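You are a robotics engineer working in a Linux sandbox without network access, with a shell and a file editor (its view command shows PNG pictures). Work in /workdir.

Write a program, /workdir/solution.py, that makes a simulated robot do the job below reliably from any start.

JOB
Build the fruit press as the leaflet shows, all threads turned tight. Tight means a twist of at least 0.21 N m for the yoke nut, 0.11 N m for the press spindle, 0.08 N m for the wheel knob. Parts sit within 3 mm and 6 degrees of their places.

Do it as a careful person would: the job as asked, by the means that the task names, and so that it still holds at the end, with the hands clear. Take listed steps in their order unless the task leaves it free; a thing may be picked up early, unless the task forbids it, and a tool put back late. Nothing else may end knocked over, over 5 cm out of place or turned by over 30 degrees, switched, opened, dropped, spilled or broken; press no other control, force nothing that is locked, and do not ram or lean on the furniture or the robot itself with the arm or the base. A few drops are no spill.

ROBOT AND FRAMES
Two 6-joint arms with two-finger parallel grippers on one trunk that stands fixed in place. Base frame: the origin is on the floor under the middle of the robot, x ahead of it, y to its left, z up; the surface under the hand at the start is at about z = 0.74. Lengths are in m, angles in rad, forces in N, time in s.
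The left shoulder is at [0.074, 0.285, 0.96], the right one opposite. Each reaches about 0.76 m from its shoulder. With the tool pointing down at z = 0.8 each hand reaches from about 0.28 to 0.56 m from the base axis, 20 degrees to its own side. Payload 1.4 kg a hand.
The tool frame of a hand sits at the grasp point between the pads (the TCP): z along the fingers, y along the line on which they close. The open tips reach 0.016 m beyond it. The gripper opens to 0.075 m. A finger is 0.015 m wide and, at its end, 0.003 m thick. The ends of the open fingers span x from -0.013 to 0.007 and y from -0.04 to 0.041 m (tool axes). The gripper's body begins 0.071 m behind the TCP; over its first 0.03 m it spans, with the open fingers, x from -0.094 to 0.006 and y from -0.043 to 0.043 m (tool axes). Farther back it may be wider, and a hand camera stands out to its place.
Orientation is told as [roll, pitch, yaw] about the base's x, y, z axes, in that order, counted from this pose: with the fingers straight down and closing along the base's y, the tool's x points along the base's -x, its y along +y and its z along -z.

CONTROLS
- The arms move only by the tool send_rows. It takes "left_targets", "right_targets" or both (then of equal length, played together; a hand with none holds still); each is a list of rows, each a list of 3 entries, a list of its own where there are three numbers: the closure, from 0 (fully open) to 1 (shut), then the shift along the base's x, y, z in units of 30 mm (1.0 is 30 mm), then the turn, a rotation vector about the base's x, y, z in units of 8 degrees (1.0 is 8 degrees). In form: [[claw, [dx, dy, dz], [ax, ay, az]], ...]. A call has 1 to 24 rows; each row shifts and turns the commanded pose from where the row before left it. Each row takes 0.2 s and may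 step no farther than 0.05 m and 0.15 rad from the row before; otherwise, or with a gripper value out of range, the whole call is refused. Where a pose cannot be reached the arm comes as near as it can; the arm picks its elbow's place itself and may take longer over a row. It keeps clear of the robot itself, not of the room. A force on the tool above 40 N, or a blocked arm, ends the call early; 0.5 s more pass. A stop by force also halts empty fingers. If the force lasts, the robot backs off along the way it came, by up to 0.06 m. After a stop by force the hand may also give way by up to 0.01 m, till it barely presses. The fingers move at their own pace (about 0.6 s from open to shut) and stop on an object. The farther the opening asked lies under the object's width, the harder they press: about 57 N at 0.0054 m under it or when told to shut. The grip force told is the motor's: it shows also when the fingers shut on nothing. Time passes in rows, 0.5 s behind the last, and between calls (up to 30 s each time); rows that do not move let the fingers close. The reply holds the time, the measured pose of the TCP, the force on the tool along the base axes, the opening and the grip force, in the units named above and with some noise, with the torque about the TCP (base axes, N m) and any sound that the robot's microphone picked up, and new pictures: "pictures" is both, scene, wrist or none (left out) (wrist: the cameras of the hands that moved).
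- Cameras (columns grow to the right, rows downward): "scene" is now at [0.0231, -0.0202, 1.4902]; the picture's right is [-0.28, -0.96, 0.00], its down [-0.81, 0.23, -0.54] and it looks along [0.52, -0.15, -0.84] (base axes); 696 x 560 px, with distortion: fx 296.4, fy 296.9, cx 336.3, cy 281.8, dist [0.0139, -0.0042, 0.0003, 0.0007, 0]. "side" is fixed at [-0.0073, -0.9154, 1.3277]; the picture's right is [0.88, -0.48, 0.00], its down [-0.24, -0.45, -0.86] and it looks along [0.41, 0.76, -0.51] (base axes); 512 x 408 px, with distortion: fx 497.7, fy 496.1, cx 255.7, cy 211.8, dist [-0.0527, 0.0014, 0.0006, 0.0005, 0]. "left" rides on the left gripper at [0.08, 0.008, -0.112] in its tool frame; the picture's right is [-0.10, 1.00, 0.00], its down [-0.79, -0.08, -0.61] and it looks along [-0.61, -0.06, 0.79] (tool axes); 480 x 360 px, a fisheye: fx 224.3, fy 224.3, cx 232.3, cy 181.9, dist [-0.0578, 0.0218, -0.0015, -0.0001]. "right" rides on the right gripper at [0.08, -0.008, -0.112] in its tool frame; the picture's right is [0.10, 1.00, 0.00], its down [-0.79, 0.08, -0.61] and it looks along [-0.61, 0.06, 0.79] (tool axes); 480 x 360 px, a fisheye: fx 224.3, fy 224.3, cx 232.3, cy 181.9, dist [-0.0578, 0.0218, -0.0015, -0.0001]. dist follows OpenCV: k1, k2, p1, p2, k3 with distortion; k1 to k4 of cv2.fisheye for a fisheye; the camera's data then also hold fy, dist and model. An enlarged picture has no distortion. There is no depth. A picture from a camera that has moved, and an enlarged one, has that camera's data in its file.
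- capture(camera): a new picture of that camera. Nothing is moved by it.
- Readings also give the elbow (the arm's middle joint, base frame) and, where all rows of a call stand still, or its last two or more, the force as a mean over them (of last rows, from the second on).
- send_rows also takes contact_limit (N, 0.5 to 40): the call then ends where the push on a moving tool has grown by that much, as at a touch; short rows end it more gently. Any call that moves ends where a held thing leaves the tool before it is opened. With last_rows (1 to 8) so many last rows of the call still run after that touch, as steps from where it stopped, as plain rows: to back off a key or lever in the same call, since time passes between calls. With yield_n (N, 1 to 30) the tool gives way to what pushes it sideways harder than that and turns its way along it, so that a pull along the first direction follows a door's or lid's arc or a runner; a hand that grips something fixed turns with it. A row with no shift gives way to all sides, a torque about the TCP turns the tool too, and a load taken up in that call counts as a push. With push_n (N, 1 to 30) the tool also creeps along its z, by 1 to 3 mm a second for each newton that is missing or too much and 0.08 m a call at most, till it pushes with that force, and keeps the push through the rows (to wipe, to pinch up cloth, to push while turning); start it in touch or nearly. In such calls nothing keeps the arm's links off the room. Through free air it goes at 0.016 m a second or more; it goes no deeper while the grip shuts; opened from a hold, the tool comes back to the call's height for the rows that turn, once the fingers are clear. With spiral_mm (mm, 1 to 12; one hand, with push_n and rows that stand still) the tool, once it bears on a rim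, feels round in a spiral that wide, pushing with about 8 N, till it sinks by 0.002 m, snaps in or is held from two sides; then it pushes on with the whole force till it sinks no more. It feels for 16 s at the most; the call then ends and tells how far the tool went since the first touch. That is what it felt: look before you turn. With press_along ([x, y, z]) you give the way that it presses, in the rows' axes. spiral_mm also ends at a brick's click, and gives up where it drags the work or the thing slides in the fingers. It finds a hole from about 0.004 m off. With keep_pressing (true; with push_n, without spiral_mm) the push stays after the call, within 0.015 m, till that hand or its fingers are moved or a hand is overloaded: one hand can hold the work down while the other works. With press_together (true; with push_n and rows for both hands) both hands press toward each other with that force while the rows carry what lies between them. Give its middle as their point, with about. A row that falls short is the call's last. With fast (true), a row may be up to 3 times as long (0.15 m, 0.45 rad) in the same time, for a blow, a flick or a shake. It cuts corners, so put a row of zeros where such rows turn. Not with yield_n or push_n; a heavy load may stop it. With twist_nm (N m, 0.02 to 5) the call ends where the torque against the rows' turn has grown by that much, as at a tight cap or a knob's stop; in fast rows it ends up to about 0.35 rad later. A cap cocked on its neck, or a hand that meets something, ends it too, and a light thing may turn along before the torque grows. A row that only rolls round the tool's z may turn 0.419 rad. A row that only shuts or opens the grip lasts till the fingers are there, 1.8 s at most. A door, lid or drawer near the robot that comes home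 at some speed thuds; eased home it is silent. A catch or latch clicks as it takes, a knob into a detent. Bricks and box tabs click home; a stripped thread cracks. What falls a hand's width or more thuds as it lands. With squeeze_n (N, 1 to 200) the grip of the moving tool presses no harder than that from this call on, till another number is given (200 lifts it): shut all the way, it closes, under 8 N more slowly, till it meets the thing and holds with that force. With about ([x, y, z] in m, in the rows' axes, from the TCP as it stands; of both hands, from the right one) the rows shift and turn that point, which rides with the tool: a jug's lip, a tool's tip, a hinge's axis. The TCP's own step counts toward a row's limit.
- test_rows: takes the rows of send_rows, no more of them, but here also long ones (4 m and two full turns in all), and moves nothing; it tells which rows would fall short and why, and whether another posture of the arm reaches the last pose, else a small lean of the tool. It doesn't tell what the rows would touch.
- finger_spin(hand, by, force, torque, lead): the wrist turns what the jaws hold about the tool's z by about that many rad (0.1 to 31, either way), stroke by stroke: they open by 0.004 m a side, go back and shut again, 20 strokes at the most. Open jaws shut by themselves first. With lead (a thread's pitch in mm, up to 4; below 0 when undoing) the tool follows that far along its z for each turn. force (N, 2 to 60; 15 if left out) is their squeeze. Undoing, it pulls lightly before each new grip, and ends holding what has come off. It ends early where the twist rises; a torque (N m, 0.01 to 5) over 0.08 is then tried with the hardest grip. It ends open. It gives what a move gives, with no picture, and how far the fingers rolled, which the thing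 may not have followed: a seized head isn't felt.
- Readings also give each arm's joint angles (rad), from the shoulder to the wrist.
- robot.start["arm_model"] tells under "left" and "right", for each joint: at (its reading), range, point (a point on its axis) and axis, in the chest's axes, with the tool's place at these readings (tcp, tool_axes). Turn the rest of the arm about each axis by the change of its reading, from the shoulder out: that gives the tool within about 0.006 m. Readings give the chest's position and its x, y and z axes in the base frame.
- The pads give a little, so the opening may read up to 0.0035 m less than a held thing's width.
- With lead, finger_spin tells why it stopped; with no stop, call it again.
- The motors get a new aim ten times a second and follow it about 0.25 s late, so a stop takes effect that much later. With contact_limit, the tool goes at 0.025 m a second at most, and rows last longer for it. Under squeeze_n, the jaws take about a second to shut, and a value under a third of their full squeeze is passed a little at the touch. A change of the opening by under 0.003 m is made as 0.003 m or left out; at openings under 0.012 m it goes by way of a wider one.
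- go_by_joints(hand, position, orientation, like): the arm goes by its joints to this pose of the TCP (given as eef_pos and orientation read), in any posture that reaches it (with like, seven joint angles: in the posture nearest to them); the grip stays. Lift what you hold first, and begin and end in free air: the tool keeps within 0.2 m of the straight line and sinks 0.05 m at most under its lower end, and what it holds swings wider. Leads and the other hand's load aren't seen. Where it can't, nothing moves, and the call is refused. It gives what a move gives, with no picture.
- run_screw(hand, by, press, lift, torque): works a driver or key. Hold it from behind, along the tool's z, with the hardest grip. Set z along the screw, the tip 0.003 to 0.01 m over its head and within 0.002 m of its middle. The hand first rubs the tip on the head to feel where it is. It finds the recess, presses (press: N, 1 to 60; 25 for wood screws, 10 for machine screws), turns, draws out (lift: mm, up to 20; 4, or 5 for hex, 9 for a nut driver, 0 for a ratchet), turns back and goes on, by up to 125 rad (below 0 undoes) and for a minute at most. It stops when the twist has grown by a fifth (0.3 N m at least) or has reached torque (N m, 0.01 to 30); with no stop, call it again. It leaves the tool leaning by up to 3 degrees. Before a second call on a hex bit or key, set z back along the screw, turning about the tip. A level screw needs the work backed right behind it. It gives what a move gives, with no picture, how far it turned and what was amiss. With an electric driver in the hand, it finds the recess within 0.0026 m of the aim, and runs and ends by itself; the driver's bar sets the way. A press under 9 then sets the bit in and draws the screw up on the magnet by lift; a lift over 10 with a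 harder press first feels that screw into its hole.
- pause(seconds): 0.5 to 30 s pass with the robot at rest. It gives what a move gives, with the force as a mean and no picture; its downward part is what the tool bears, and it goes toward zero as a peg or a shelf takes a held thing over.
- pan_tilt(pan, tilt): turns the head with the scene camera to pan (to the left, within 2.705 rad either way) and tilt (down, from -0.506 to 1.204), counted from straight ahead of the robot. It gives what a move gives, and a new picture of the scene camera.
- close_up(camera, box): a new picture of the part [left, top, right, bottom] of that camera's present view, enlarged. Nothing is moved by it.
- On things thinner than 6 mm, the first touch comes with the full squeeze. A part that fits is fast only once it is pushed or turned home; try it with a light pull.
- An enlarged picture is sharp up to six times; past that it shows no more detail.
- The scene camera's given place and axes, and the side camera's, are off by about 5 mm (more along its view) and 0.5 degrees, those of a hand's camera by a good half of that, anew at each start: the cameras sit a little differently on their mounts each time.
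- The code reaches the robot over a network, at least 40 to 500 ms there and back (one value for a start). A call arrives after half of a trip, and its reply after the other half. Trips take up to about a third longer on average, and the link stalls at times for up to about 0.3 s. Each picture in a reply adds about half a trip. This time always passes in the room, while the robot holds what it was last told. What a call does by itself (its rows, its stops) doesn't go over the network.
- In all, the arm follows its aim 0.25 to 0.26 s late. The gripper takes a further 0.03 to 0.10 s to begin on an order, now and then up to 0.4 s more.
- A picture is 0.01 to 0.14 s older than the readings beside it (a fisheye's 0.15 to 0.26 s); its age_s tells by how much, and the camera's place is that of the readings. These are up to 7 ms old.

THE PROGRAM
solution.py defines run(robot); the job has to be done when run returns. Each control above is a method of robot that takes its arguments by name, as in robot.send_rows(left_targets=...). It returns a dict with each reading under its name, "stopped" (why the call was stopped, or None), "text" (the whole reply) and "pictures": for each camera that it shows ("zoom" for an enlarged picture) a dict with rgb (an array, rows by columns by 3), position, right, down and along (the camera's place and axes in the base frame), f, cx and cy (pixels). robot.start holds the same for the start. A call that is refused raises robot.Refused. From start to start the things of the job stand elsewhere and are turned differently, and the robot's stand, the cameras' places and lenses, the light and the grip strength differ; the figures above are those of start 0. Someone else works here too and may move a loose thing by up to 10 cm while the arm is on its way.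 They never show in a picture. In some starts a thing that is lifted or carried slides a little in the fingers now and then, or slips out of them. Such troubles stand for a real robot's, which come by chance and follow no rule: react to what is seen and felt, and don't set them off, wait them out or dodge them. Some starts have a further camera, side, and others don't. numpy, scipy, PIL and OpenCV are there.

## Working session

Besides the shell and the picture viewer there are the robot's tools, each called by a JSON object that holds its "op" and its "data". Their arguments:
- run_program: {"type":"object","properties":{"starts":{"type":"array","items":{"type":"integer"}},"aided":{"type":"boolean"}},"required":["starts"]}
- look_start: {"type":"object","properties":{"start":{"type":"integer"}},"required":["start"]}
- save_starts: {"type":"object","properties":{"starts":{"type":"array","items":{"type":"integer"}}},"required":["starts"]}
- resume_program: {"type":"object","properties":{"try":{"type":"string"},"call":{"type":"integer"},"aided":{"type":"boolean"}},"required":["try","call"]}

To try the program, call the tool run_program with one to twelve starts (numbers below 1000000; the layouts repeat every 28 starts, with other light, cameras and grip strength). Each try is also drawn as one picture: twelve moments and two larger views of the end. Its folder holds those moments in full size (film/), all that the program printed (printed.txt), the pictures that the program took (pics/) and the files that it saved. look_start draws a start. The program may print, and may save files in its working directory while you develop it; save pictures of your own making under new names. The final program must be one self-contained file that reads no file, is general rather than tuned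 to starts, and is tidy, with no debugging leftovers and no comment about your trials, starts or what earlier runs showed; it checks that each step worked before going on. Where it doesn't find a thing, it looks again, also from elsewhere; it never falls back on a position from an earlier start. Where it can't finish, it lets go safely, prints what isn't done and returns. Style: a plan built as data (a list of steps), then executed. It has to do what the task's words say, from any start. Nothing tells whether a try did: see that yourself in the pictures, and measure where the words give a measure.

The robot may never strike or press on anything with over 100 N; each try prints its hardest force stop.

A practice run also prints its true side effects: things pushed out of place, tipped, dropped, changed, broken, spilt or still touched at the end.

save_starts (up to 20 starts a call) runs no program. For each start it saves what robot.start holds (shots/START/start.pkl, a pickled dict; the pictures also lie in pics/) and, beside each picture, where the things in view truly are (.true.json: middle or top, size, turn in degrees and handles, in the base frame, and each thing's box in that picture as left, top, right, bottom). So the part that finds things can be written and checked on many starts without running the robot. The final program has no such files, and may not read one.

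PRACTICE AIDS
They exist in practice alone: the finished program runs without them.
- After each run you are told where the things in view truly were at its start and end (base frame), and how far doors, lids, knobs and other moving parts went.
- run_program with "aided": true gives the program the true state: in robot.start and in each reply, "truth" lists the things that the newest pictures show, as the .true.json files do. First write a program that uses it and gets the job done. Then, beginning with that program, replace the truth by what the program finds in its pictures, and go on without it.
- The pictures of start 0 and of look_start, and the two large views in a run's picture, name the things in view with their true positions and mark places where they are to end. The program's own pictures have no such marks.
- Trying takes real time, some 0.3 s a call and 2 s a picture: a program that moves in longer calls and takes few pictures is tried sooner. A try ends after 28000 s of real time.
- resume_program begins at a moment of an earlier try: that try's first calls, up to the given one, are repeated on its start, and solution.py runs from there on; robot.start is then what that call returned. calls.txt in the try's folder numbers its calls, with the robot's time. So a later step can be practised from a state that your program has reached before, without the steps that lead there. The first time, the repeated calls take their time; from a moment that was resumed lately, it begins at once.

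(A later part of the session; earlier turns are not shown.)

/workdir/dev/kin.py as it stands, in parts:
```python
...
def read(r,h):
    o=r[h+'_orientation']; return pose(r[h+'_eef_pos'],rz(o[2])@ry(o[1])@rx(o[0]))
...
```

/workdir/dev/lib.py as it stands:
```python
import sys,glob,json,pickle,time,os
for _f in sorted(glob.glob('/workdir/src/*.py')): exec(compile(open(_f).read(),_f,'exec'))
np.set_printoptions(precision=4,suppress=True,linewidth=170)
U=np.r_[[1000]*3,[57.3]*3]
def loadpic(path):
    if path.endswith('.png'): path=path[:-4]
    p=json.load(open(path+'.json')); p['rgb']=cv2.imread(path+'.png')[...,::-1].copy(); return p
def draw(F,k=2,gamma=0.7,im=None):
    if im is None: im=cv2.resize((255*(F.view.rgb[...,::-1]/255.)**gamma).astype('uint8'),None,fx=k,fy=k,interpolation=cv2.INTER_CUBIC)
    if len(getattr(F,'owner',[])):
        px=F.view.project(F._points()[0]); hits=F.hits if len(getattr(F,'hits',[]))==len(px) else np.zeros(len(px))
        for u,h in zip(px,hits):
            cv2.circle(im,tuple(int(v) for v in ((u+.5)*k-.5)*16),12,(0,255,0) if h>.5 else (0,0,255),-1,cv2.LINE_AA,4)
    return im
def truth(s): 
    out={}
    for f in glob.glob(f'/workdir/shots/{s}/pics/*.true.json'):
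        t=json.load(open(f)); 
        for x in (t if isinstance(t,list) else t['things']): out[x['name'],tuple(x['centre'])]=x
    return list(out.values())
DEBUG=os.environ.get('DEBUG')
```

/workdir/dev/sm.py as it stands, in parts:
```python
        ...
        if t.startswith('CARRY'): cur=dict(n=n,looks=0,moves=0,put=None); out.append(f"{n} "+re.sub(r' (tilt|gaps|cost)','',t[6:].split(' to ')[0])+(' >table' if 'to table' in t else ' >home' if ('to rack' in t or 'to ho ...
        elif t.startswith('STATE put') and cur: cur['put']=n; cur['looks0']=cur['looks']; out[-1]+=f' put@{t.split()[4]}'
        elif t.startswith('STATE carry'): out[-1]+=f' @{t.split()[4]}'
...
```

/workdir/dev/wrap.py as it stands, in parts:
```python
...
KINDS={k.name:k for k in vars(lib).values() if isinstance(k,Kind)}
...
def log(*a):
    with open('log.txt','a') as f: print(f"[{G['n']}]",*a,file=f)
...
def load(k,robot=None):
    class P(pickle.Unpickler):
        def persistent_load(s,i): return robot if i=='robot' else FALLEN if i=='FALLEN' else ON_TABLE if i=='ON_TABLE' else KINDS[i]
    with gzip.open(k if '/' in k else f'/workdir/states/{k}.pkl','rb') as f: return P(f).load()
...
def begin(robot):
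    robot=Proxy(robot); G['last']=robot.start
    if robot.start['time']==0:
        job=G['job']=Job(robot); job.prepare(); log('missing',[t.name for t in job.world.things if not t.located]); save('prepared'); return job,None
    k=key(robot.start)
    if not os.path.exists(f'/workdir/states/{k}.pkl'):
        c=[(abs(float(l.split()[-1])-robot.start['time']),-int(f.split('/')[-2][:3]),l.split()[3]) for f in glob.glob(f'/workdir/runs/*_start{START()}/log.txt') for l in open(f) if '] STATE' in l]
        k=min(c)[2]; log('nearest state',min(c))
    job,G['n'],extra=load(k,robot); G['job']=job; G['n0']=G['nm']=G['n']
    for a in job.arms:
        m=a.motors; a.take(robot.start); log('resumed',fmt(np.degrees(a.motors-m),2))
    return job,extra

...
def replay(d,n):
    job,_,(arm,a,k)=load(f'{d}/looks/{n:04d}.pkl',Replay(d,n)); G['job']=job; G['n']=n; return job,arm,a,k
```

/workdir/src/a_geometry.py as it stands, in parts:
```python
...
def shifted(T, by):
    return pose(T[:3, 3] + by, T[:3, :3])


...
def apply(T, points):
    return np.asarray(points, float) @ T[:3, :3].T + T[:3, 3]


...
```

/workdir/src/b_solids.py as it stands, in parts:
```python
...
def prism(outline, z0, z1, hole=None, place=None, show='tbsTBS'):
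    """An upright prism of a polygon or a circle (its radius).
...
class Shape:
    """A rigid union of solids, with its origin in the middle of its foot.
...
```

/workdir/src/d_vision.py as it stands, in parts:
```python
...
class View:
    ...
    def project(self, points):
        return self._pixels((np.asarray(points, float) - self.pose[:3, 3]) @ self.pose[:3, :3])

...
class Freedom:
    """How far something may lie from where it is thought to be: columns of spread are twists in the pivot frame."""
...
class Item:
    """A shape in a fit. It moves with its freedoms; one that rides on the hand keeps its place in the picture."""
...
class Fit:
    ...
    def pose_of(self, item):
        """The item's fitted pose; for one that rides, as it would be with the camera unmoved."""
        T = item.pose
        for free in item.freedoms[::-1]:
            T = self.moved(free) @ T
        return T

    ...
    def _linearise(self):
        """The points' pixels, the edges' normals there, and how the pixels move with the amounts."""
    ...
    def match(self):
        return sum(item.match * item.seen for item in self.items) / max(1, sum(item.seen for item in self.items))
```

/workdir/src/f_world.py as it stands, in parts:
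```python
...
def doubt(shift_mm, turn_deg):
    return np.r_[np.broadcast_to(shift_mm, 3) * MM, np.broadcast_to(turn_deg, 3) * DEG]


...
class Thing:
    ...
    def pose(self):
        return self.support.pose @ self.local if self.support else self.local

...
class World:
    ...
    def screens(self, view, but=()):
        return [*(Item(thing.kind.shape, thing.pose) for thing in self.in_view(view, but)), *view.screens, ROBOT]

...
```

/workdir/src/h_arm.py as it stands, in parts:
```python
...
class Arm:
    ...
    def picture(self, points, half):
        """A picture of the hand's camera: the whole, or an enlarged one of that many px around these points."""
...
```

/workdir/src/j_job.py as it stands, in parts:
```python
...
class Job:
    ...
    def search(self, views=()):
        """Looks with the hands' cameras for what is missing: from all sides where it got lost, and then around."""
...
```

View /workdir/v/a.png

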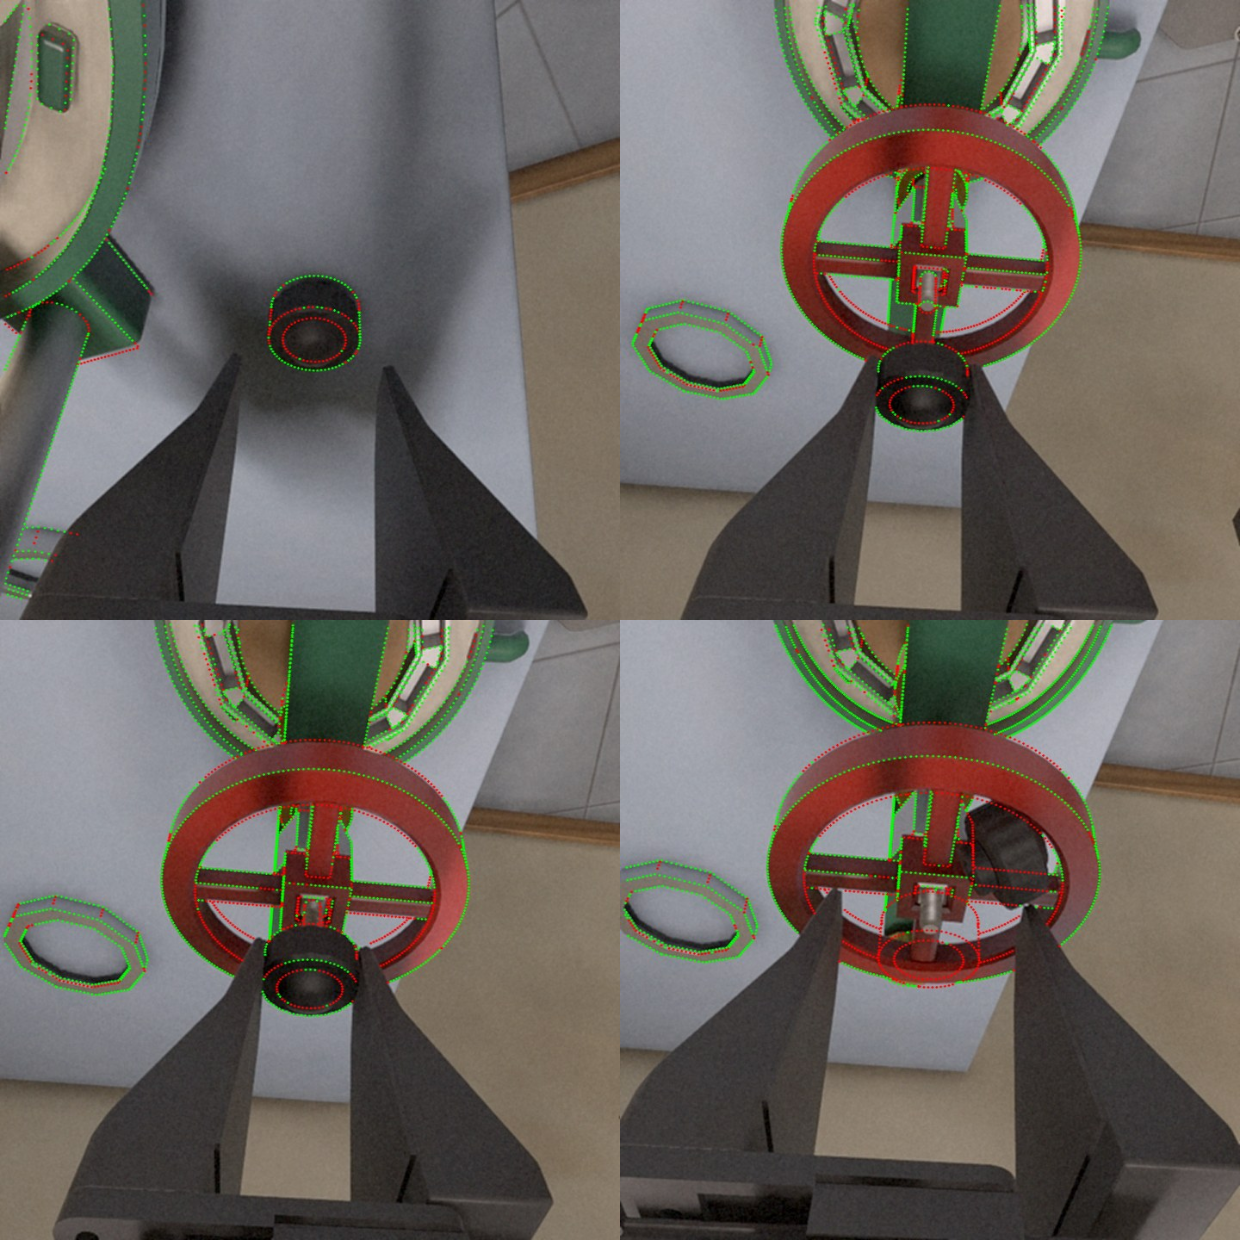

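```bash
cd /workdir/dev; export OMP_NUM_THREADS=1 OPENBLAS_NUM_THREADS=1; cat > tmpq.py <<'E'
from wrap import *
import re
W=sys.modules['wrap']; W.log=lambda *a:None
for d in sys.argv[1:]:
    d='/workdir/runs/'+d; L=open(d+'/log.txt').read().split('\n'); print(d)
    cur=None; out=[]; prev=None
    for l in L:
        if 'STATE put' in l: out.append([prev]); H=None
        m=re.search(r'lag \((.*?) (.*?) (.*?)\)',l)
        if m: prev=m[3]
        m=re.match(r'\[(\d+)\]  LOOK.* held ',l)
        if not m: continue
        n=int(m[1]); job,arm,a,k=replay(d,n); pts=a[1] if len(a)>1 else k.get('points')
        kind=arm.held.kind
        if kind is STAVE: continue
        v=arm.picture(pts,100); v.screens=arm.screens()
        if H is None: H=arm.hold; out[-1].append(kind.name)
        T=arm.pose@H; c=apply(inv(arm.pose),apply(T,kind.shape.centre)); ray=c-arm.mount[:3,3]
        pivot=arm.pose@pose(PAD,ry(np.arctan2(-ray[0],-ray[2])))
        spread=np.diag(doubt((3,.5,.01),(1,2 if kind.shape.radius>.03 else .3,1)))
        item=Item(kind.shape,T,(Freedom(pivot,spread),)); fit=Fit(v,[item],None,v.screens).search()
        x=spread@fit.amounts*U
        out[-1].append(f'{x[0]:.1f}'+(f'/{x[4]:.0f}d' if abs(x[4])>1.5 else '')+('' if item.fits else '?'))
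    print(' | '.join(' '.join(o) for o in out if len(o)>1))
E
python3 tmpq.py 030_start5 030_start13 030_start12 030_start7 > /tmp/a.txt & python3 tmpq.py 031_start0 031_start13 031_start12 031_start7; wait; cat /tmp/a.txt
```

```text
/workdir/runs/031_start0
-0.1 cap -0.1 | -0.9 knob 1.0 | -0.9 sieve 0.1 0.2 | -1.1 block 0.3 0.3 | -0.8 cap -0.4 -0.3 | -0.0 yoke 0.5 0.8/-6d | -0.5 nut 0.1 0.1 | -0.1 nut 0.0 0.1 | -2.0 spindle -0.9 -1.0 | -0.5 wheel 0.6 0.6 0.6 | -0.5 knob 0.5? 0.7?
/workdir/runs/031_start13
-0.1 cap -0.0 | -0.1 nut -0.3 | -0.2 knob 0.0 | -1.6 sieve -2.5 -2.5 | -0.9 block 0.3 0.2 | -1.0 cap 0.9 0.9 | -0.7 yoke 0.6 | -2.6 nut 1.8 1.7 | -1.1 nut -2.6 -2.6 | -0.6 nut 1.2 1.8 1.8
/workdir/runs/031_start12
-0.2 cap 0.5 | -0.4 sieve 0.1 0.1 | -1.0 block -4.1 -4.0 -4.3 -4.2 -4.4 -3.5/2d | -0.5 cap 0.8 0.8
/workdir/runs/031_start7
-0.1 nut -0.4 | -0.1 nut -0.4 | -0.3 knob 1.1 | -0.5 sieve 0.3 0.3 | 0.5 block 1.9 2.0/2d | -3.0 cap 1.0 1.0 | -0.1 yoke 0.1 0.1/-4d | -0.4 nut -0.2 -0.2 | -0.4 nut 0.3 0.2
/workdir/runs/030_start5
-0.1 sieve -0.8 -0.8 | -0.5 hoop -0.8 -0.8 | -0.4 block -0.2 -0.2 | -0.7 cap 0.7 0.7 | -0.4 yoke 0.4 | -0.7 nut 0.8 0.7
/workdir/runs/030_start13
-0.3 cap -0.1 | -0.5 nut 0.4 | -1.0 knob 0.6 | -0.2 sieve -0.2 -0.2 | -0.9 hoop 0.8 0.7 | -1.4 block 1.3 1.3? | -0.4 cap 0.3 0.3 | -1.3 yoke 1.0 | -0.8 nut 2.3 2.4
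/workdir/runs/030_start12
-0.0 cap -0.1 | -0.1 nut 0.6 | -0.7 sieve 1.1 1.1 | -0.4 hoop -0.2 -0.2 | -1.7 block 2.0 1.5/3d? | -0.2 cap -0.6 -0.5
/workdir/runs/030_start7
-0.1 nut 0.6 | -1.0 nut -0.3 | -2.3 knob 2.9 | -1.4 sieve -1.1 -1.1
```

```bash
cd /workdir; sed -n '/^\[264\]/,/^\[335\]/p' runs/031_start7/log.txt | cut -c1-170 | sed 's/; the commanded pose.*//'
```

```text
[264]  r rows11 z42 lag (0.3 2.7 -0.1) (0.0 0.3 0.3) F (2 -1 1) M (0.07 0.04 -0.01) w50.0
[265]  r rows6 z20 lag (-1.0 -0.7 -0.5) (0.1 -0.0 0.2) F (-0 1 1) M (0.00 0.06 -0.01) w50.0
[266]  r rows1 z19 lag (-0.7 0.6 -0.4) (0.3 -0.0 -0.0) F (1 1 3) M (-0.05 0.04 0.01) w28.4
[266] STATE put 74deffd3a629 call 266 t 477.0
[267]  r rows4 z71 lag (1.4 -1.7 1.4) (0.1 -0.5 -0.1) F (-1 1 -2) M (-0.02 -0.01 -0.02) w28.4
[268]  r rows21 z211 lag (1.9 -1.4 4.1) (0.5 -0.3 -0.1) F (-1 -2 -1) M (0.03 -0.02 0.00) w28.4
[269]  LOOK r corr (0.3 -0.6 -2.2) (-0.2 0.1 -0.1) base:324/77/71(0.0 0.8 0.0) wheel:217/64/57 yoke:178/89/87 sieve:53/83/81 held 137/67/59 d(5.2 0.1 -6.1 -0.8 1.3 0.2) 0
[270]  r rows11 z197 lag (0.6 0.4 -4.3) (-0.5 0.5 0.0) F (3 2 -0) M (-0.05 0.02 -0.01) w28.4
[271]  r rows13 z200 lag (-0.1 -0.8 -1.8) (-0.0 0.2 0.0) F (2 2 0) M (-0.01 0.06 -0.03) w28.4
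[272]  LOOK r corr (-0.1 -0.1 -0.5) (-0.0 0.1 -0.0) base:210/81/76(-0.3 0.1 0.0) wheel:223/66/54 yoke:150/88/82 sieve:16/73/71 held 137/65/53 d(-0.0 -0.0 -0.0 0.1 -0.0 -0
[273]  r rows14 z190 lag (-0.8 -2.5 -0.2) (-0.3 0.0 -0.2) F (2 2 1) M (-0.03 0.04 0.01) w28.3
[274]  r rows2 z189 lag (-0.7 -2.5 1.6) (-0.1 -0.1 -0.3) F (2 0 -0) M (0.00 0.04 -0.01) w28.3
[274] STATE screw 41e1ac19732f call 274 t 494.3
[275]  r rows20 z188 lag (0.8 -1.6 -0.2) (-0.8 0.0 -0.0) F (0 -1 -0) M (0.03 0.00 0.01) w28.3
[276]  r rows11 z187 lag (0.7 -2.2 0.4) (-0.1 -0.5 -0.1) F (2 2 0) M (-0.02 0.02 0.03) w49.3
[277]  r rows7 z186 lag (-0.7 -2.9 2.6) (-0.7 0.1 0.2) F (-4 -4 -1) M (0.04 -0.01 0.00) w0.0
[278]  r rows1 z186 lag (1.0 -1.9 0.7) (-0.5 -0.3 -0.1) F (-1 -1 -1) M (0.04 0.02 0.01) w0.0
[279]  r rows1 z187 lag (1.6 -1.7 1.9) (-0.5 -0.3 -0.2) F (-4 -3 -1) M (0.02 -0.01 0.02) w49.5
[280]  r rows3 z198 lag (2.1 -1.3 -0.7) (-0.4 -0.3 -0.2) F (-1 -1 -0) M (0.03 -0.01 -0.02) w49.5
[281]  LOOK r corr (-0.1 0.2 2.7) (-0.2 -0.5 0.1) base:549/73/68(1.1 -1.4 0.0) nut:156/27/22(0.8 -1.4 0.0) sieve:749/79/76 yoke:465/79/64 0.3s
[282]  LOOK r corr (0.1 0.1 0.1) (-0.0 -0.0 -0.0) base:549/73/68(0.2 -0.0 0.0) nut:120/62/47(1.0 -0.3 -13.9) sieve:750/78/75 yoke:473/80/66 0.3s
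[282] NOTE mishap the fingers have lost the first nut
[282] STATE recover 0c1fb6279605 call 280 t 507.5
[284]  r rows27 z198 lag (2.5 -4.2 -2.3) (-0.0 0.0 -0.1) F (-2 -2 -0) M (0.04 -0.03 -0.03) w49.5
[285]  LOOK r corr (0.9 -1.4 -1.6) (0.0 0.1 0.1) yoke:404/87/85 base:277/65/54 hoop:147/82/73 wheel:136/67/65 0.2s
[286]  LOOK r corr (0.3 0.0 -0.4) (-0.0 -0.1 -0.1) base:310/61/51(0.2 0.2 0.0) nut:121/64/55(0.1 0.2 0.2) yoke:261/87/69 sieve:30/90/90 0.1s
[287]  r rows12 z198 lag (0.3 0.9 2.4) (0.2 -0.2 -0.2) F (2 2 1) M (-0.02 0.08 -0.04) w49.5
[288]  r rows6 z172 lag (-0.3 0.7 -0.4) (0.0 0.0 0.0) F (-0 0 1) M (-0.03 0.02 0.00) w49.5
[289]  r rows1 z170 lag (-0.7 -0.2 -1.4) (-0.2 0.2 0.1) F (-0 -0 2) M (0.05 -0.06 -0.11) w28.8
[289] STATE screw 104c75596cc6 call 289 t 522.1
[290] TEXT stopped in row 8 (right hand): the torque grew by the amount asked
[292]  r rows12 z175 lag (2.1 0.7 3.7) (0.9 -0.4 0.2) F (1 1 2) M (0.00 -0.07 0.03) w26.9
[293]  r rows13 z172 lag (2.1 -2.7 3.7) (0.2 0.2 -0.0) F (-2 -1 2) M (-0.04 0.02 0.03) w26.9
[294]  r rows11 z168 lag (2.0 -4.7 -3.6) (-1.1 0.0 -0.2) F (-0 -2 -0) M (-0.01 0.01 -0.04) w50.0
[295]  r rows12 z170 lag (1.7 -3.3 -1.6) (-0.6 -0.1 0.1) F (0 1 1) M (0.01 -0.01 0.02) w50.0
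[296]  r rows13 z170 lag (0.9 -1.2 -1.3) (-0.3 0.1 0.1) F (0 -1 1) M (-0.01 0.03 0.01) w50.0
[297]  r rows17 z172 lag (1.3 -2.8 4.0) (-0.5 -0.4 -0.2) F (-3 -5 -0) M (-0.04 -0.05 0.04) w26.9
[298]  r rows11 z169 lag (-0.2 -1.9 -2.7) (-0.5 0.1 -0.1) F (-0 0 -0) M (-0.01 0.06 -0.04) w50.0
[299]  r rows12 z171 lag (0.4 -1.3 -0.4) (-0.1 0.2 -0.1) F (1 -0 2) M (-0.03 0.01 -0.01) w50.0
[300]  r rows17 z172 lag (1.2 -2.8 3.8) (-0.5 -0.6 -0.2) F (-2 -3 -1) M (-0.02 -0.02 0.06) w26.9
[301]  r rows11 z168 lag (0.1 -1.0 -2.9) (-0.4 -0.1 -0.1) F (1 0 0) M (-0.03 0.03 0.00) w50.0
[302]  r rows12 z171 lag (-1.3 -0.2 -0.2) (0.2 0.1 0.1) F (0 1 0) M (0.00 0.05 0.01) w50.0
[303]  r rows17 z172 lag (0.8 -2.1 1.0) (-0.8 0.0 -0.0) F (-2 -2 -2) M (0.01 -0.02 0.06) w26.9
[304]  r rows11 z168 lag (-0.8 -1.3 -3.1) (-0.4 -0.1 -0.2) F (-1 0 1) M (0.00 0.03 0.00) w50.0
[305]  r rows12 z171 lag (-0.4 0.7 -0.7) (0.0 -0.1 -0.0) F (0 1 0) M (0.00 0.02 0.00) w50.0
[306]  r rows1 z171 lag (-0.1 0.0 -0.1) (-0.0 0.0 0.0) F (1 -1 1) M (0.02 0.02 -0.02) w50.0
[307]  r rows1 z171 lag (-0.1 0.0 -0.1) (-0.0 0.0 0.0) F (1 0 0) M (-0.01 0.02 -0.01) w50.0
[308]  r rows6 z202 lag (0.4 0.4 0.4) (0.3 -0.3 0.0) F (-1 0 -0) M (0.03 0.00 0.00) w50.0
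[309]  LOOK r corr (-0.6 0.4 -0.5) (-0.0 0.2 0.0) base:333/72/67(-0.5 0.3 0.0) nut:130/59/52(-0.6 -0.5 0.6) hoop:250/82/66 yoke:239/92/72 0.2s
[309] NOTE mishap the first nut does not get tight
[309] STATE recover 79fd9cf60338 call 308 t 577.5
[310]  r rows1 z203 lag (0.4 0.5 1.1) (0.3 -0.3 0.0) F (-1 0 -1) M (0.02 0.01 -0.01) w50.0
[311]  r rows9 z204 lag (0.5 0.1 2.7) (0.2 -0.3 -0.1) F (1 1 1) M (0.00 0.02 0.00) w50.0
[312]  LOOK r corr (-0.1 -0.0 0.3) (0.1 0.0 -0.1) base:366/73/56 yoke:215/84/83 hoop:177/85/79 wheel:167/70/68 0.2s
[313]  LOOK r corr (0.3 0.2 0.0) (0.1 -0.1 0.0) base:512/73/68(0.1 0.3 0.0) nut:124/59/49(0.1 0.1 -0.1) yoke:289/86/70 sieve:133/71/70 0.2s
[314]  r rows11 z192 lag (-0.2 -0.8 -3.5) (-0.1 0.4 -0.1) F (3 2 0) M (0.01 0.03 0.00) w50.0
[315]  r rows13 z195 lag (0.7 -0.5 -0.7) (0.0 0.0 0.1) F (5 4 1) M (-0.04 0.04 0.02) w50.0
[316]  r rows5 z177 lag (1.2 0.3 3.2) (0.2 -0.0 -0.5) F (2 2 1) M (-0.01 0.01 0.04) w50.0
[317]  r rows1 z175 lag (-0.3 -0.4 -1.7) (0.0 -0.0 -0.0) F (2 1 0) M (0.00 0.03 0.02) w28.7
[317] STATE screw cdd251e59a1d call 317 t 591.1
[318]  r rows23 z173 lag (-1.0 -1.3 -0.9) (-0.6 0.1 0.1) F (-4 -3 1) M (0.00 -0.07 0.02) w28.7
[319]  r rows11 z170 lag (-1.4 -1.2 -3.2) (-0.3 -0.0 0.4) F (1 1 2) M (0.02 0.01 -0.02) w49.7
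[320]  r rows12 z171 lag (-1.3 0.0 -2.4) (-0.2 0.2 0.4) F (2 2 1) M (-0.03 0.02 0.00) w49.7
[321] TEXT stopped in row 1 (right hand): the torque grew by the amount asked
[323] TEXT stopped in row 4 (right hand): the torque grew by the amount asked
[324] SCREWED first nut True
[325]  r rows1 z169 lag (0.0 0.0 0.0) (0.0 0.0 0.0) F (0 -1 -0) M (0.04 0.08 0.54) w29.6
[326]  r rows1 z168 lag (-1.3 1.0 -0.6) (0.4 0.2 -2.3) F (2 3 1) M (-0.05 0.02 0.02) w49.6
[327]  r rows6 z203 lag (-0.8 2.2 0.9) (0.9 -0.3 -2.6) F (-3 -2 -2) M (0.04 -0.02 -0.02) w49.6
[328]  LOOK r corr (-0.7 0.2 1.1) (0.1 0.0 0.1) base:531/75/71(-0.7 -0.0 0.0) nut:120/63/55(-0.8 -0.4 -1.7) yoke:260/84/75 sieve:190/84/82 0.2s
[329]  r rows5 z194 lag (-3.5 2.5 -5.2) (0.4 0.1 -2.1) F (1 1 1) M (0.02 0.05 0.02) w49.6
[330]  LOOK r corr (-0.2 0.4 -1.0) (-0.0 0.0 0.1) base:268/59/51 yoke:214/90/88 sieve:155/61/59 wheel:136/61/52 0.2s
[331]  LOOK r corr (0.5 -0.3 -0.7) (-0.1 -0.1 -0.2) base:412/73/58(0.1 -0.0 0.0) nut:114/60/45(0.3 -0.2 -0.2) yoke:268/85/58 wheel:240/78/75 0.2s
[332]  r rows13 z198 lag (-0.3 1.3 3.2) (0.4 -0.0 -0.7) F (-1 -1 1) M (-0.02 0.04 -0.03) w49.6
[333]  r rows12 z197 lag (0.2 -0.5 2.3) (0.1 0.2 0.1) F (1 0 2) M (-0.02 0.05 -0.02) w49.6
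[334]  r rows6 z173 lag (0.1 -0.3 2.0) (0.1 0.0 -0.2) F (0 0 0) M (0.02 0.01 0.08) w49.6
[335]  r rows1 z174 lag (1.7 2.6 0.2) (0.4 -0.6 -0.1) F (-1 -1 0) M (-0.01 -0.01 0.04) w26.8
```

```bash
cd /workdir; cat > dev/ov.py <<'E'
import cv2,numpy as np,sys
d=sys.argv[1]; ns=list(map(int,sys.argv[2:])); w=620 if len(ns)<=4 else 430; c=2 if len(ns)<=4 else 3
ims=[cv2.putText(cv2.resize(cv2.imread(f'/workdir/runs/{d}/ov/{n:04d}.jpg'),(w,w),interpolation=cv2.INTER_AREA),str(n),(5,20),0,.7,(0,255,255),2) for n in ns]
ims+=[ims[0]*0]*(-len(ims)%c)
cv2.imwrite('/workdir/v/a.png',np.vstack([np.hstack(ims[k:k+c]) for k in range(0,len(ims),c)]))
E
python3 dev/ov.py 031_start7 259 282 309 328
```

```text
(no output)
```

View /workdir/v/a.png

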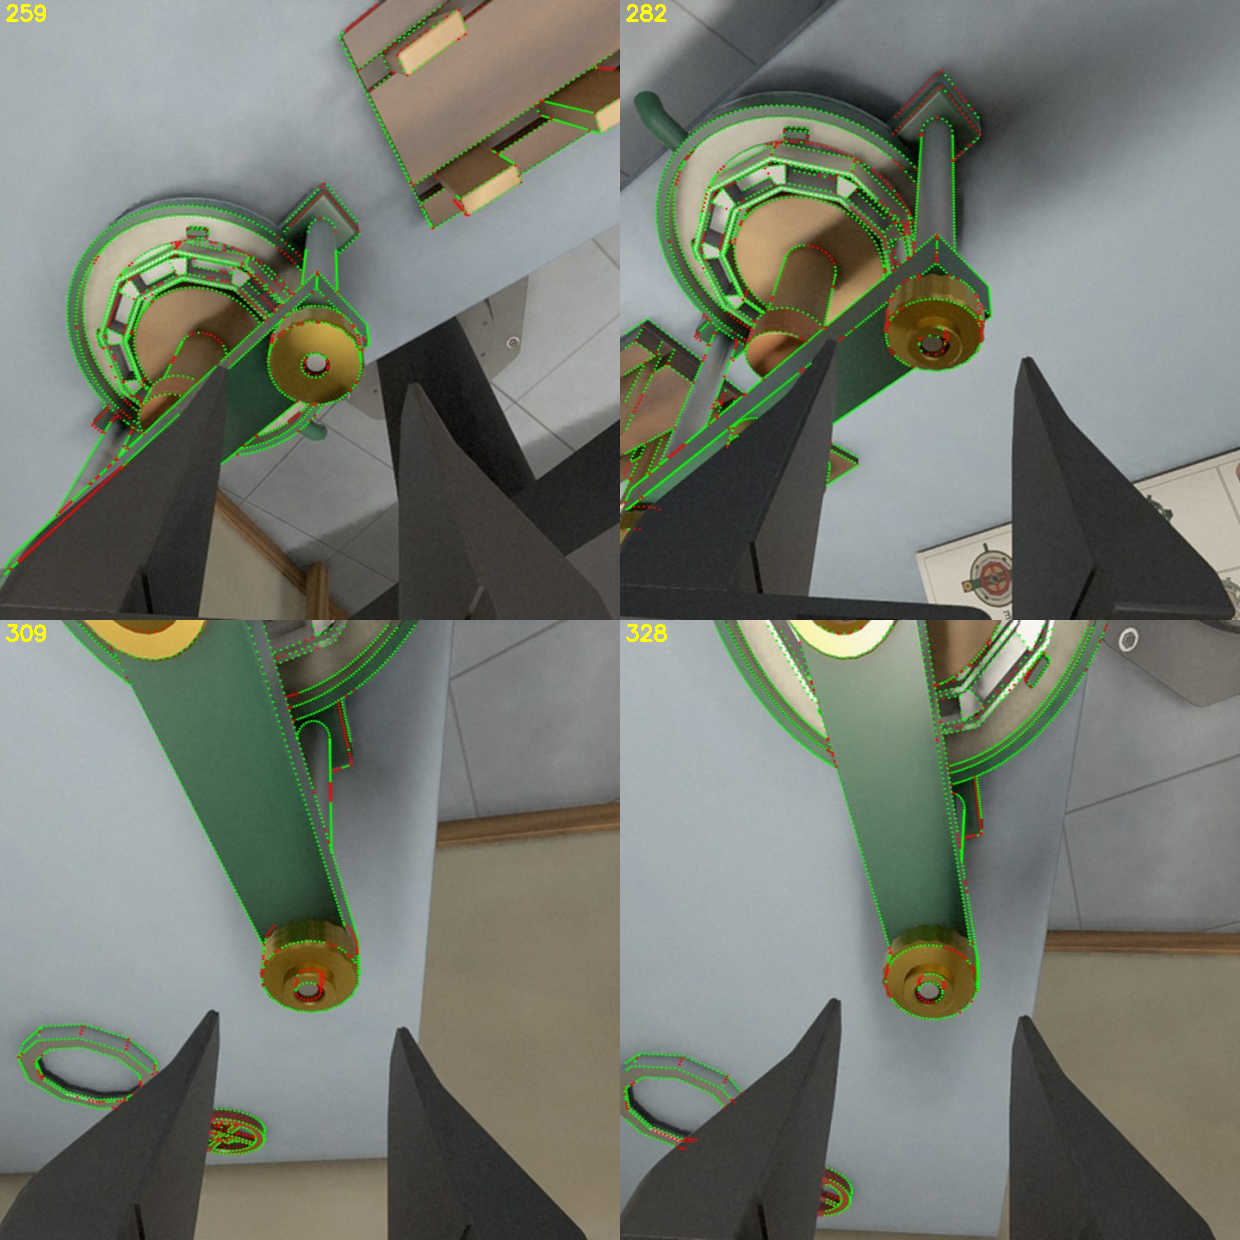

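```bash
cd /workdir/dev; export OMP_NUM_THREADS=1 OPENBLAS_NUM_THREADS=1; cat > tmpq.py <<'E'
from wrap import *
import re,collections
W=sys.modules['wrap']; W.log=lambda *a:None
res=collections.defaultdict(list); keep=[]
for d in sys.argv[1:]:
    d='/workdir/runs/'+d; L=open(d+'/log.txt').read().split('\n')
    for l in L:
        if 'STATE put' in l: H=None; dz=float(prev)
        m=re.search(r'lag \((.*?) (.*?) (.*?)\)',l)
        if m: prev=m[3]
        m=re.match(r'\[(\d+)\]  LOOK.* held ',l)
        if not m or H is not None: continue
        n=int(m[1]); job,arm,a,k=replay(d,n); pts=a[1] if len(a)>1 else k.get('points')
        kind=arm.held.kind; H=shifted(arm.hold,-UP*dz*MM)
        v=arm.picture(pts,100); v.screens=arm.screens()
        T=arm.pose@H; c=apply(inv(arm.pose),apply(T,kind.shape.centre)); ray=c-arm.mount[:3,3]
        pivot=arm.pose@pose(PAD,ry(np.arctan2(-ray[0],-ray[2])))
        spread=np.diag(doubt((2,.5,8),(1,1,1)))
        item=Item(kind.shape,T,(Freedom(pivot,spread),)); fit=Fit(v,[item],None,v.screens).search()
        x=spread@fit.amounts*U
        if item.fits and kind is not STAVE: res[kind.name].append(f'{x[2]:.1f}')
        if kind in (NUT,KNOB,CAP): v._edge_maps={}; keep.append((kind.name,d[-11:],n,v,T,pivot,[(s.shape is PALM,s.pose) for s in v.screens]))
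for k,v in res.items(): print(k,*v)
pickle.dump(keep,open('/tmp/held.pkl','wb'))
E
python3 tmpq.py 030_start5 030_start13 030_start12 030_start7 031_start0 031_start13 031_start12 031_start7; sed -n 1,200p ../src/b_solids.py
```

```text
sieve 0.6 0.8 -0.6 -4.5 -1.2 -0.3 -0.0 -0.3
hoop 0.7 0.3 0.3
block 0.4 -3.6 -0.2 1.1 0.1 -0.6 3.1
cap -0.9 -1.0 -1.0 -0.3 -0.5 -0.7 1.5 -0.8 -0.5 -0.5 -1.2 -0.7
yoke 0.7 -1.0 -0.4 -0.9 -1.0
nut -2.1 -6.3 -7.5 -1.8 -3.3 -4.9 -2.7 -3.9 -5.3 -2.4 -1.2 -12.7 -9.4 -2.4 1.2 -9.1
knob -0.6 -2.7 -1.8 -8.9 -1.3 -3.0
spindle -3.0
wheel -0.9

# ---------------------------------------------------------------- solid models (given in mm, kept in m)

EDGE_STEP = 1.2 * MM


def polygon(corners, apothem, phase=0.0):
    """A regular polygon; one of its sides faces the direction phase."""
    angles = phase + (np.arange(corners) + 0.5) * 2 * np.pi / corners
    return np.c_[np.cos(angles), np.sin(angles)] * apothem / np.cos(np.pi / corners)


def rectangle(length, width):
    return np.array([[1, 1], [-1, 1], [-1, -1], [1, -1]]) * [length / 2, width / 2]


def at(x=0.0, y=0.0, z=0.0, R=None):
    return pose(np.array([x, y, z]) * MM, R)


def line_points(a, b):
    count = max(1, int(norm(b - a) / EDGE_STEP))
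    points = a + np.outer((np.arange(count) + 0.5) / count, b - a)
    return np.c_[points, np.tile((b - a) / norm(b - a), (count, 1))]


def outline_points(outline, z):
    if np.isscalar(outline):
        count = max(12, int(2 * np.pi * outline / EDGE_STEP))
        angles = np.arange(count) * 2 * np.pi / count
        c, s = np.cos(angles), np.sin(angles)
        return np.c_[outline * c, outline * s, np.full(count, z), -s, c, np.zeros(count)]
    corners = np.c_[outline, np.full(len(outline), z)]
    return np.vstack([line_points(a, b) for a, b in zip(corners, np.roll(corners, -1, 0))])


def side_planes(outline, inscribed):
    if np.isscalar(outline):
        corners = 12 if outline < 10 * MM else 32
        outline = polygon(corners, outline * (np.cos(np.pi / corners) if inscribed else 1))
    along = np.roll(outline, -1, 0) - outline
    normals = np.c_[along[:, 1], -along[:, 0]] / norm(along, axis=1, keepdims=True)
    return np.c_[normals, np.zeros(len(outline)), -(normals * outline).sum(1)]


@dataclass
class Solid:
    """A convex body less an optional convex hole, both as planes (n, d) with n.p + d < 0 inside."""
    planes: np.ndarray
    hole: np.ndarray
    edges: np.ndarray        # rows of a point and a direction, on edges that show in pictures
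    skin: np.ndarray         # points on its surface
    barrel: tuple = None     # ends and radius of a round side, whose outline depends on the view

    def __post_init__(self):
        self.centre = (self.skin.min(0) + self.skin.max(0)) / 2
        self.radius = norm(self.skin - self.centre, axis=1).max()

    def mark(self, radius, places):
        """Adds the edges of round holes that only need to be seen."""
        rim = outline_points(radius * MM, 0)
        self.edges = np.vstack([self.edges] + [np.c_[apply(place, rim[:, :3]), rim[:, 3:]] for place in places])

    def moved(self, T):
        edges = np.c_[apply(T, self.edges[:, :3]), self.edges[:, 3:] @ T[:3, :3].T]
        return Solid(self.planes @ inv(T), None if self.hole is None else self.hole @ inv(T), edges,
                     apply(T, self.skin), self.barrel and (*apply(T, self.barrel[:2]), self.barrel[2]))

    def depth(self, points):
        """About how deep the points lie inside; below zero outside."""
        depth = -(points @ self.planes[:, :3].T + self.planes[:, 3]).max(1)
        return depth if self.hole is None else np.minimum(depth, (points @ self.hole[:, :3].T + self.hole[:, 3]).max(1))

    def heights(self, T, x, y):
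        """With the solid at T: the height of its top over the points (x, y), or -inf where it is not."""
        def sides(planes):
            planes = planes @ inv(T)
            return x[..., None] * planes[:, 0] + y[..., None] * planes[:, 1] + planes[:, 3], planes[:, 2]
        level, slope = sides(self.planes)
        z = -level / np.where(np.abs(slope) < 1e-6, 1e-6, slope)
        top = np.where(slope > -1e-6, z, np.inf).min(-1)
        there = top > np.where(slope <= -1e-6, z, -np.inf).max(-1)
        if self.hole is not None and abs(T[2, 2]) > 0.99:
            level, slope = sides(self.hole)
            there &= (level + np.where(there, top, 0)[..., None] * slope).max(-1) > 0
        return np.where(there, top, -np.inf)

    def hides(self, points, eye):
        """Which of the points it hides from the eye."""
        def span(planes, margin):
            start = points @ planes[:, :3].T + planes[:, 3] + margin
            rate = planes[:, :3] @ eye + planes[:, 3] + margin - start
            crossing = -start / np.where(np.abs(rate) < 1e-9, 1e-9, rate)
            return (np.where(rate <= -1e-9, crossing, 0).max(1).clip(0),
                    np.where(rate > -1e-9, crossing, 1).min(1).clip(max=1))
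        enter, leave = span(self.planes, 0.15 * MM)
        inside = (leave - enter).clip(0)
        if self.hole is not None:
            hole_enter, hole_leave = span(self.hole, -0.15 * MM)
            inside -= (np.minimum(leave, hole_leave) - np.maximum(enter, hole_enter)).clip(0)
        return inside * norm(points - eye, axis=1) > 0.1 * MM


def prism(outline, z0, z1, hole=None, place=None, show='tbsTBS'):
    """An upright prism of a polygon or a circle (its radius).

    show names the edges to look for in pictures: top, bottom and side, in capitals those of the hole."""
    z0, z1 = z0 * MM, z1 * MM
    edges, skin, barrel = [np.zeros((0, 6))], [], None
    for shape, letters in ((outline, 'tbs'), (hole, 'TBS')):
        if shape is None:
            continue
        shape = shape * MM
        edges += [outline_points(shape, z) for z, letter in zip((z1, z0), letters) if letter in show]
        skin += [outline_points(shape, z)[::3, :3] for z in np.linspace(z0, z1, 2 + int((z1 - z0) / 0.006))]
        if letters[2] in show and not np.isscalar(shape):
            edges += [line_points(np.r_[corner, z0], np.r_[corner, z1]) for corner in shape]
        elif letters[2] == 's' and 's' in show:
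            barrel = (UP * z0, UP * z1, shape)
    planes = np.vstack([side_planes(outline * MM, True), [0, 0, 1, -z1], [0, 0, -1, z0]])
    solid = Solid(planes, None if hole is None else side_planes(hole * MM, False), np.vstack(edges), np.vstack(skin),
                  barrel)
    return solid if place is None else solid.moved(place)


def hull(corners):
    """The convex hull of the corners, with no edges to look for."""
    corners = np.array(corners, float) * MM
    planes = np.unique(ConvexHull(corners).equations.round(7), axis=0)
    skin = np.vstack([line_points(a, b)[::4, :3] for a, b in itertools.combinations(corners, 2)] + [corners])
    skin = skin[(skin @ planes[:, :3].T + planes[:, 3]).max(1) > -0.2 * MM]
    skin = skin[np.unique((skin / 0.004).round(), axis=0, return_index=True)[1]]
    return Solid(planes, None, np.zeros((0, 6)), np.vstack([skin, corners]))


def wire(corners):
    """A line through the corners that shows in pictures and hides nothing."""
    edges = np.vstack([line_points(a * MM, b * MM) for a, b in zip(corners, corners[1:])])
    return Solid(np.array([[0.0, 0, 0, 1]]), None, edges, edges[:, :3])


class Shape:
    """A rigid union of solids, with its origin in the middle of its foot.

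    evidence: the share of its edges that a picture has to show, in all and in the direction that shows worst."""

    def __init__(self, solids, evidence=(0.48, 0.36)):
        self.solids, self.evidence = solids, evidence
        self.edges = np.vstack([solid.edges for solid in solids])
        self.skin = np.vstack([solid.skin for solid in solids])
        self.centre = (self.skin.min(0) + self.skin.max(0)) / 2
        self.radius = norm(self.skin - self.centre, axis=1).max()
        self.height = self.skin[:, 2].max()

    def cloud(self, step):
        """Points all over its surface, about that far apart."""
        grid = np.stack(np.meshgrid(*map(np.arange, self.skin.min(0) + 1e-4, self.skin.max(0), [step] * 3)), -1)
        grid = grid.reshape(-1, 3)
        depth = np.max([solid.depth(grid) for solid in self.solids], 0)
        points = np.vstack([self.skin[::-1], grid[(depth > 0) & (depth < step)]])
        return points[np.unique((points / step * 1.3).round(), axis=0, return_index=True)[1]]

    def lying(self, R):
        """The pose in which it lies on the ground, turned by R, with its middle over the origin."""
        skin = self.skin @ R.T
        return pose(-np.r_[(R @ self.centre)[:2], skin[:, 2].min()], R)

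    def edges_from(self, eye):
        rows = [self.edges]
        for low, high, radius in (solid.barrel for solid in self.solids if solid.barrel):
            axis = (high - low) / norm(high - low)
            toward = eye - low - axis * np.dot(eye - low, axis)
            cosine = radius / max(norm(toward), 1e-9)
            if cosine < 0.7:
                toward /= norm(toward)
                for side in (-1, 1):
                    out = radius * (cosine * toward + side * np.sqrt(1 - cosine ** 2) * np.cross(axis, toward))
                    rows.append(line_points(low + out, high + out))
        return np.vstack(rows)

    def hides(self, points, eye):
        rays = points - eye
        rays /= norm(rays, axis=1, keepdims=True)
        hidden = np.zeros(len(points), bool)

        def passing(thing, among):
            toward = thing.centre - eye
            return among[toward @ toward - (rays[among] @ toward) ** 2 < thing.radius ** 2]
        near = passing(self, np.arange(len(points)))
        for solid in self.solids if len(near) else ():
            some = passing(solid, near[~hidden[near]])
            if len(some):
                hidden[some] = solid.hides(points[some], eye)
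        return hidden
```

```bash
cd /workdir/dev; cat > tmpq.py <<'E'
from wrap import *
keep=pickle.load(open('/tmp/held.pkl','rb')); out=[]
for name,d,n,v,T,pivot,scr in keep:
    if name=='cap': continue
    kind=KINDS[name]
    item=Item(kind.shape,T,(Freedom(pivot,np.diag(doubt((2,.5,.01),(.1,.1,.1)))),)); F=Fit(v,[item],None,[]).search()
    px,_,_=F._linearise(); c=v.project(apply(F.pose_of(item),kind.shape.centre)); k=2.6
    im=cv2.resize((np.clip(v.rgb[...,::-1]/255*(1.3 if name=='nut' else 2.5),0,1)**.8*255).astype(np.uint8),None,fx=k,fy=k,interpolation=cv2.INTER_CUBIC)
    for p in px[::2]: cv2.circle(im,tuple(((p+.5)*k-.5).round().astype(int)),1,(0,255,0),-1)
    x,y=(c*k).astype(int); im=np.pad(im,((300,300),(300,300),(0,0)))[y+300-130:y+300+130,x+300-130:x+300+130].copy()
    out.append((name,cv2.putText(im,f'{d[-7:]} {n}',(3,14),0,.5,(0,255,255),1)))
out=[o for n,o in out if n=='nut'][:15:2]+[o for n,o in out if n=='nut'][11:16:2][:2]+[o for n,o in out if n=='knob'][:5]
cv2.imwrite('/workdir/v/a.png',np.vstack([np.hstack(out[k:k+5]) for k in (0,5,10)]))
E
python3 tmpq.py
```

```text
(no output)
```

View /workdir/v/a.png

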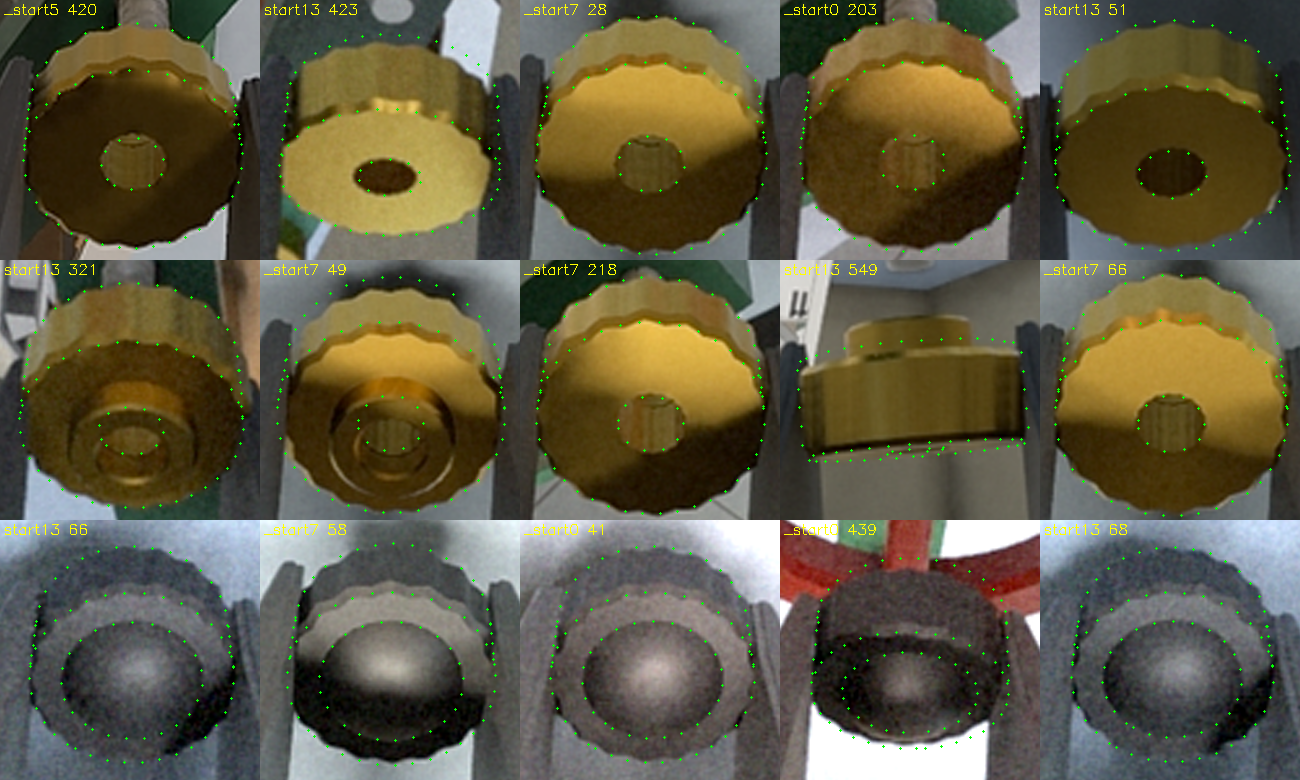

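```bash
cd /workdir/dev; export OMP_NUM_THREADS=1 OPENBLAS_NUM_THREADS=1; cat > tmpq.py <<'E'
from wrap import *
keep=pickle.load(open('/tmp/held.pkl','rb'))
bad={321,49,269,549,423}
def scr(s): return [Item(PALM if p else FINGERS[[-1,1][k-1]],T,rides=True) for k,(p,T) in enumerate(s)]
def nut(r,z0,z1,h,zh): 
    return Shape([prism(8,0,z0,show=''),prism(r,z0,z1,show='tbs'),prism(h+2,z1,zh,h,show='T')])
def knob(r,z0,z1,h,zh): return Shape([prism(9,0,z0,show=''),prism(r,z0,z1),prism(h,z1-1,zh,show='t')])
def ev(name,shape,along):
    s=[];z=[]
    for nm,d,n,v,T,pivot,sc in keep:
        if nm!=name or n in bad: continue
        spread=np.diag(doubt((2,.5,along),(.5,.5,.1))); item=Item(shape,T,(Freedom(pivot,spread),)); F=Fit(v,[item],None,scr(sc)).search(3)
        s.append(item.match); z.append((spread@F.amounts)[2]*1e3)
    return np.mean(s),np.array(z)
name=sys.argv[1]; f,p={'nut':(nut,[14.4,3.8,15.1,4.2,15.5]),'knob':(knob,[13,2.8,14.4,9.1,14.8])}[name]; p=np.array(p)
best=ev(name,f(*p),.7)[0]
for st in (.4,.4,.2,.2):
    for k in range(4):
        for sg in (1,-1):
            q=p.copy(); q[k]+=sg*st
            if q[2]>q[4]-.05: continue
            s=ev(name,f(*q),.7)[0]
            if s>best: best,p=s,q
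    print(p,round(best,3))
print(ev(name,f(*p),8), ev(name,KINDS[name].shape,.7)[0])
E
python3 tmpq.py nut & python3 tmpq.py knob; wait
```

```text
[12.6  2.4 14.4  9.1 14.8] 0.571
[12.6  2.  14.4  9.1 14.8] 0.573
[12.6  2.  14.6  9.1 14.8] 0.579
[12.6  2.2 14.6  9.1 14.8] 0.58
(np.float64(0.582431085088469), array([ 5.2986,  2.3332,  2.4598, -1.3966,  3.8398,  1.9384])) 0.5487230849719259
[14.4  3.8 15.1  4.2 15.5] 0.681
[14.4  3.8 15.1  4.2 15.5] 0.681
[14.4  3.8 15.3  4.4 15.5] 0.699
[14.4  4.  15.3  4.4 15.5] 0.702
(np.float64(0.7077585990494503), array([ 0.2777, -3.3654,  0.8749,  1.0063, -1.7757, -0.3439, -0.4691, -1.7662,  0.7322, -0.2697,  3.5841])) 0.6602160752625955
```

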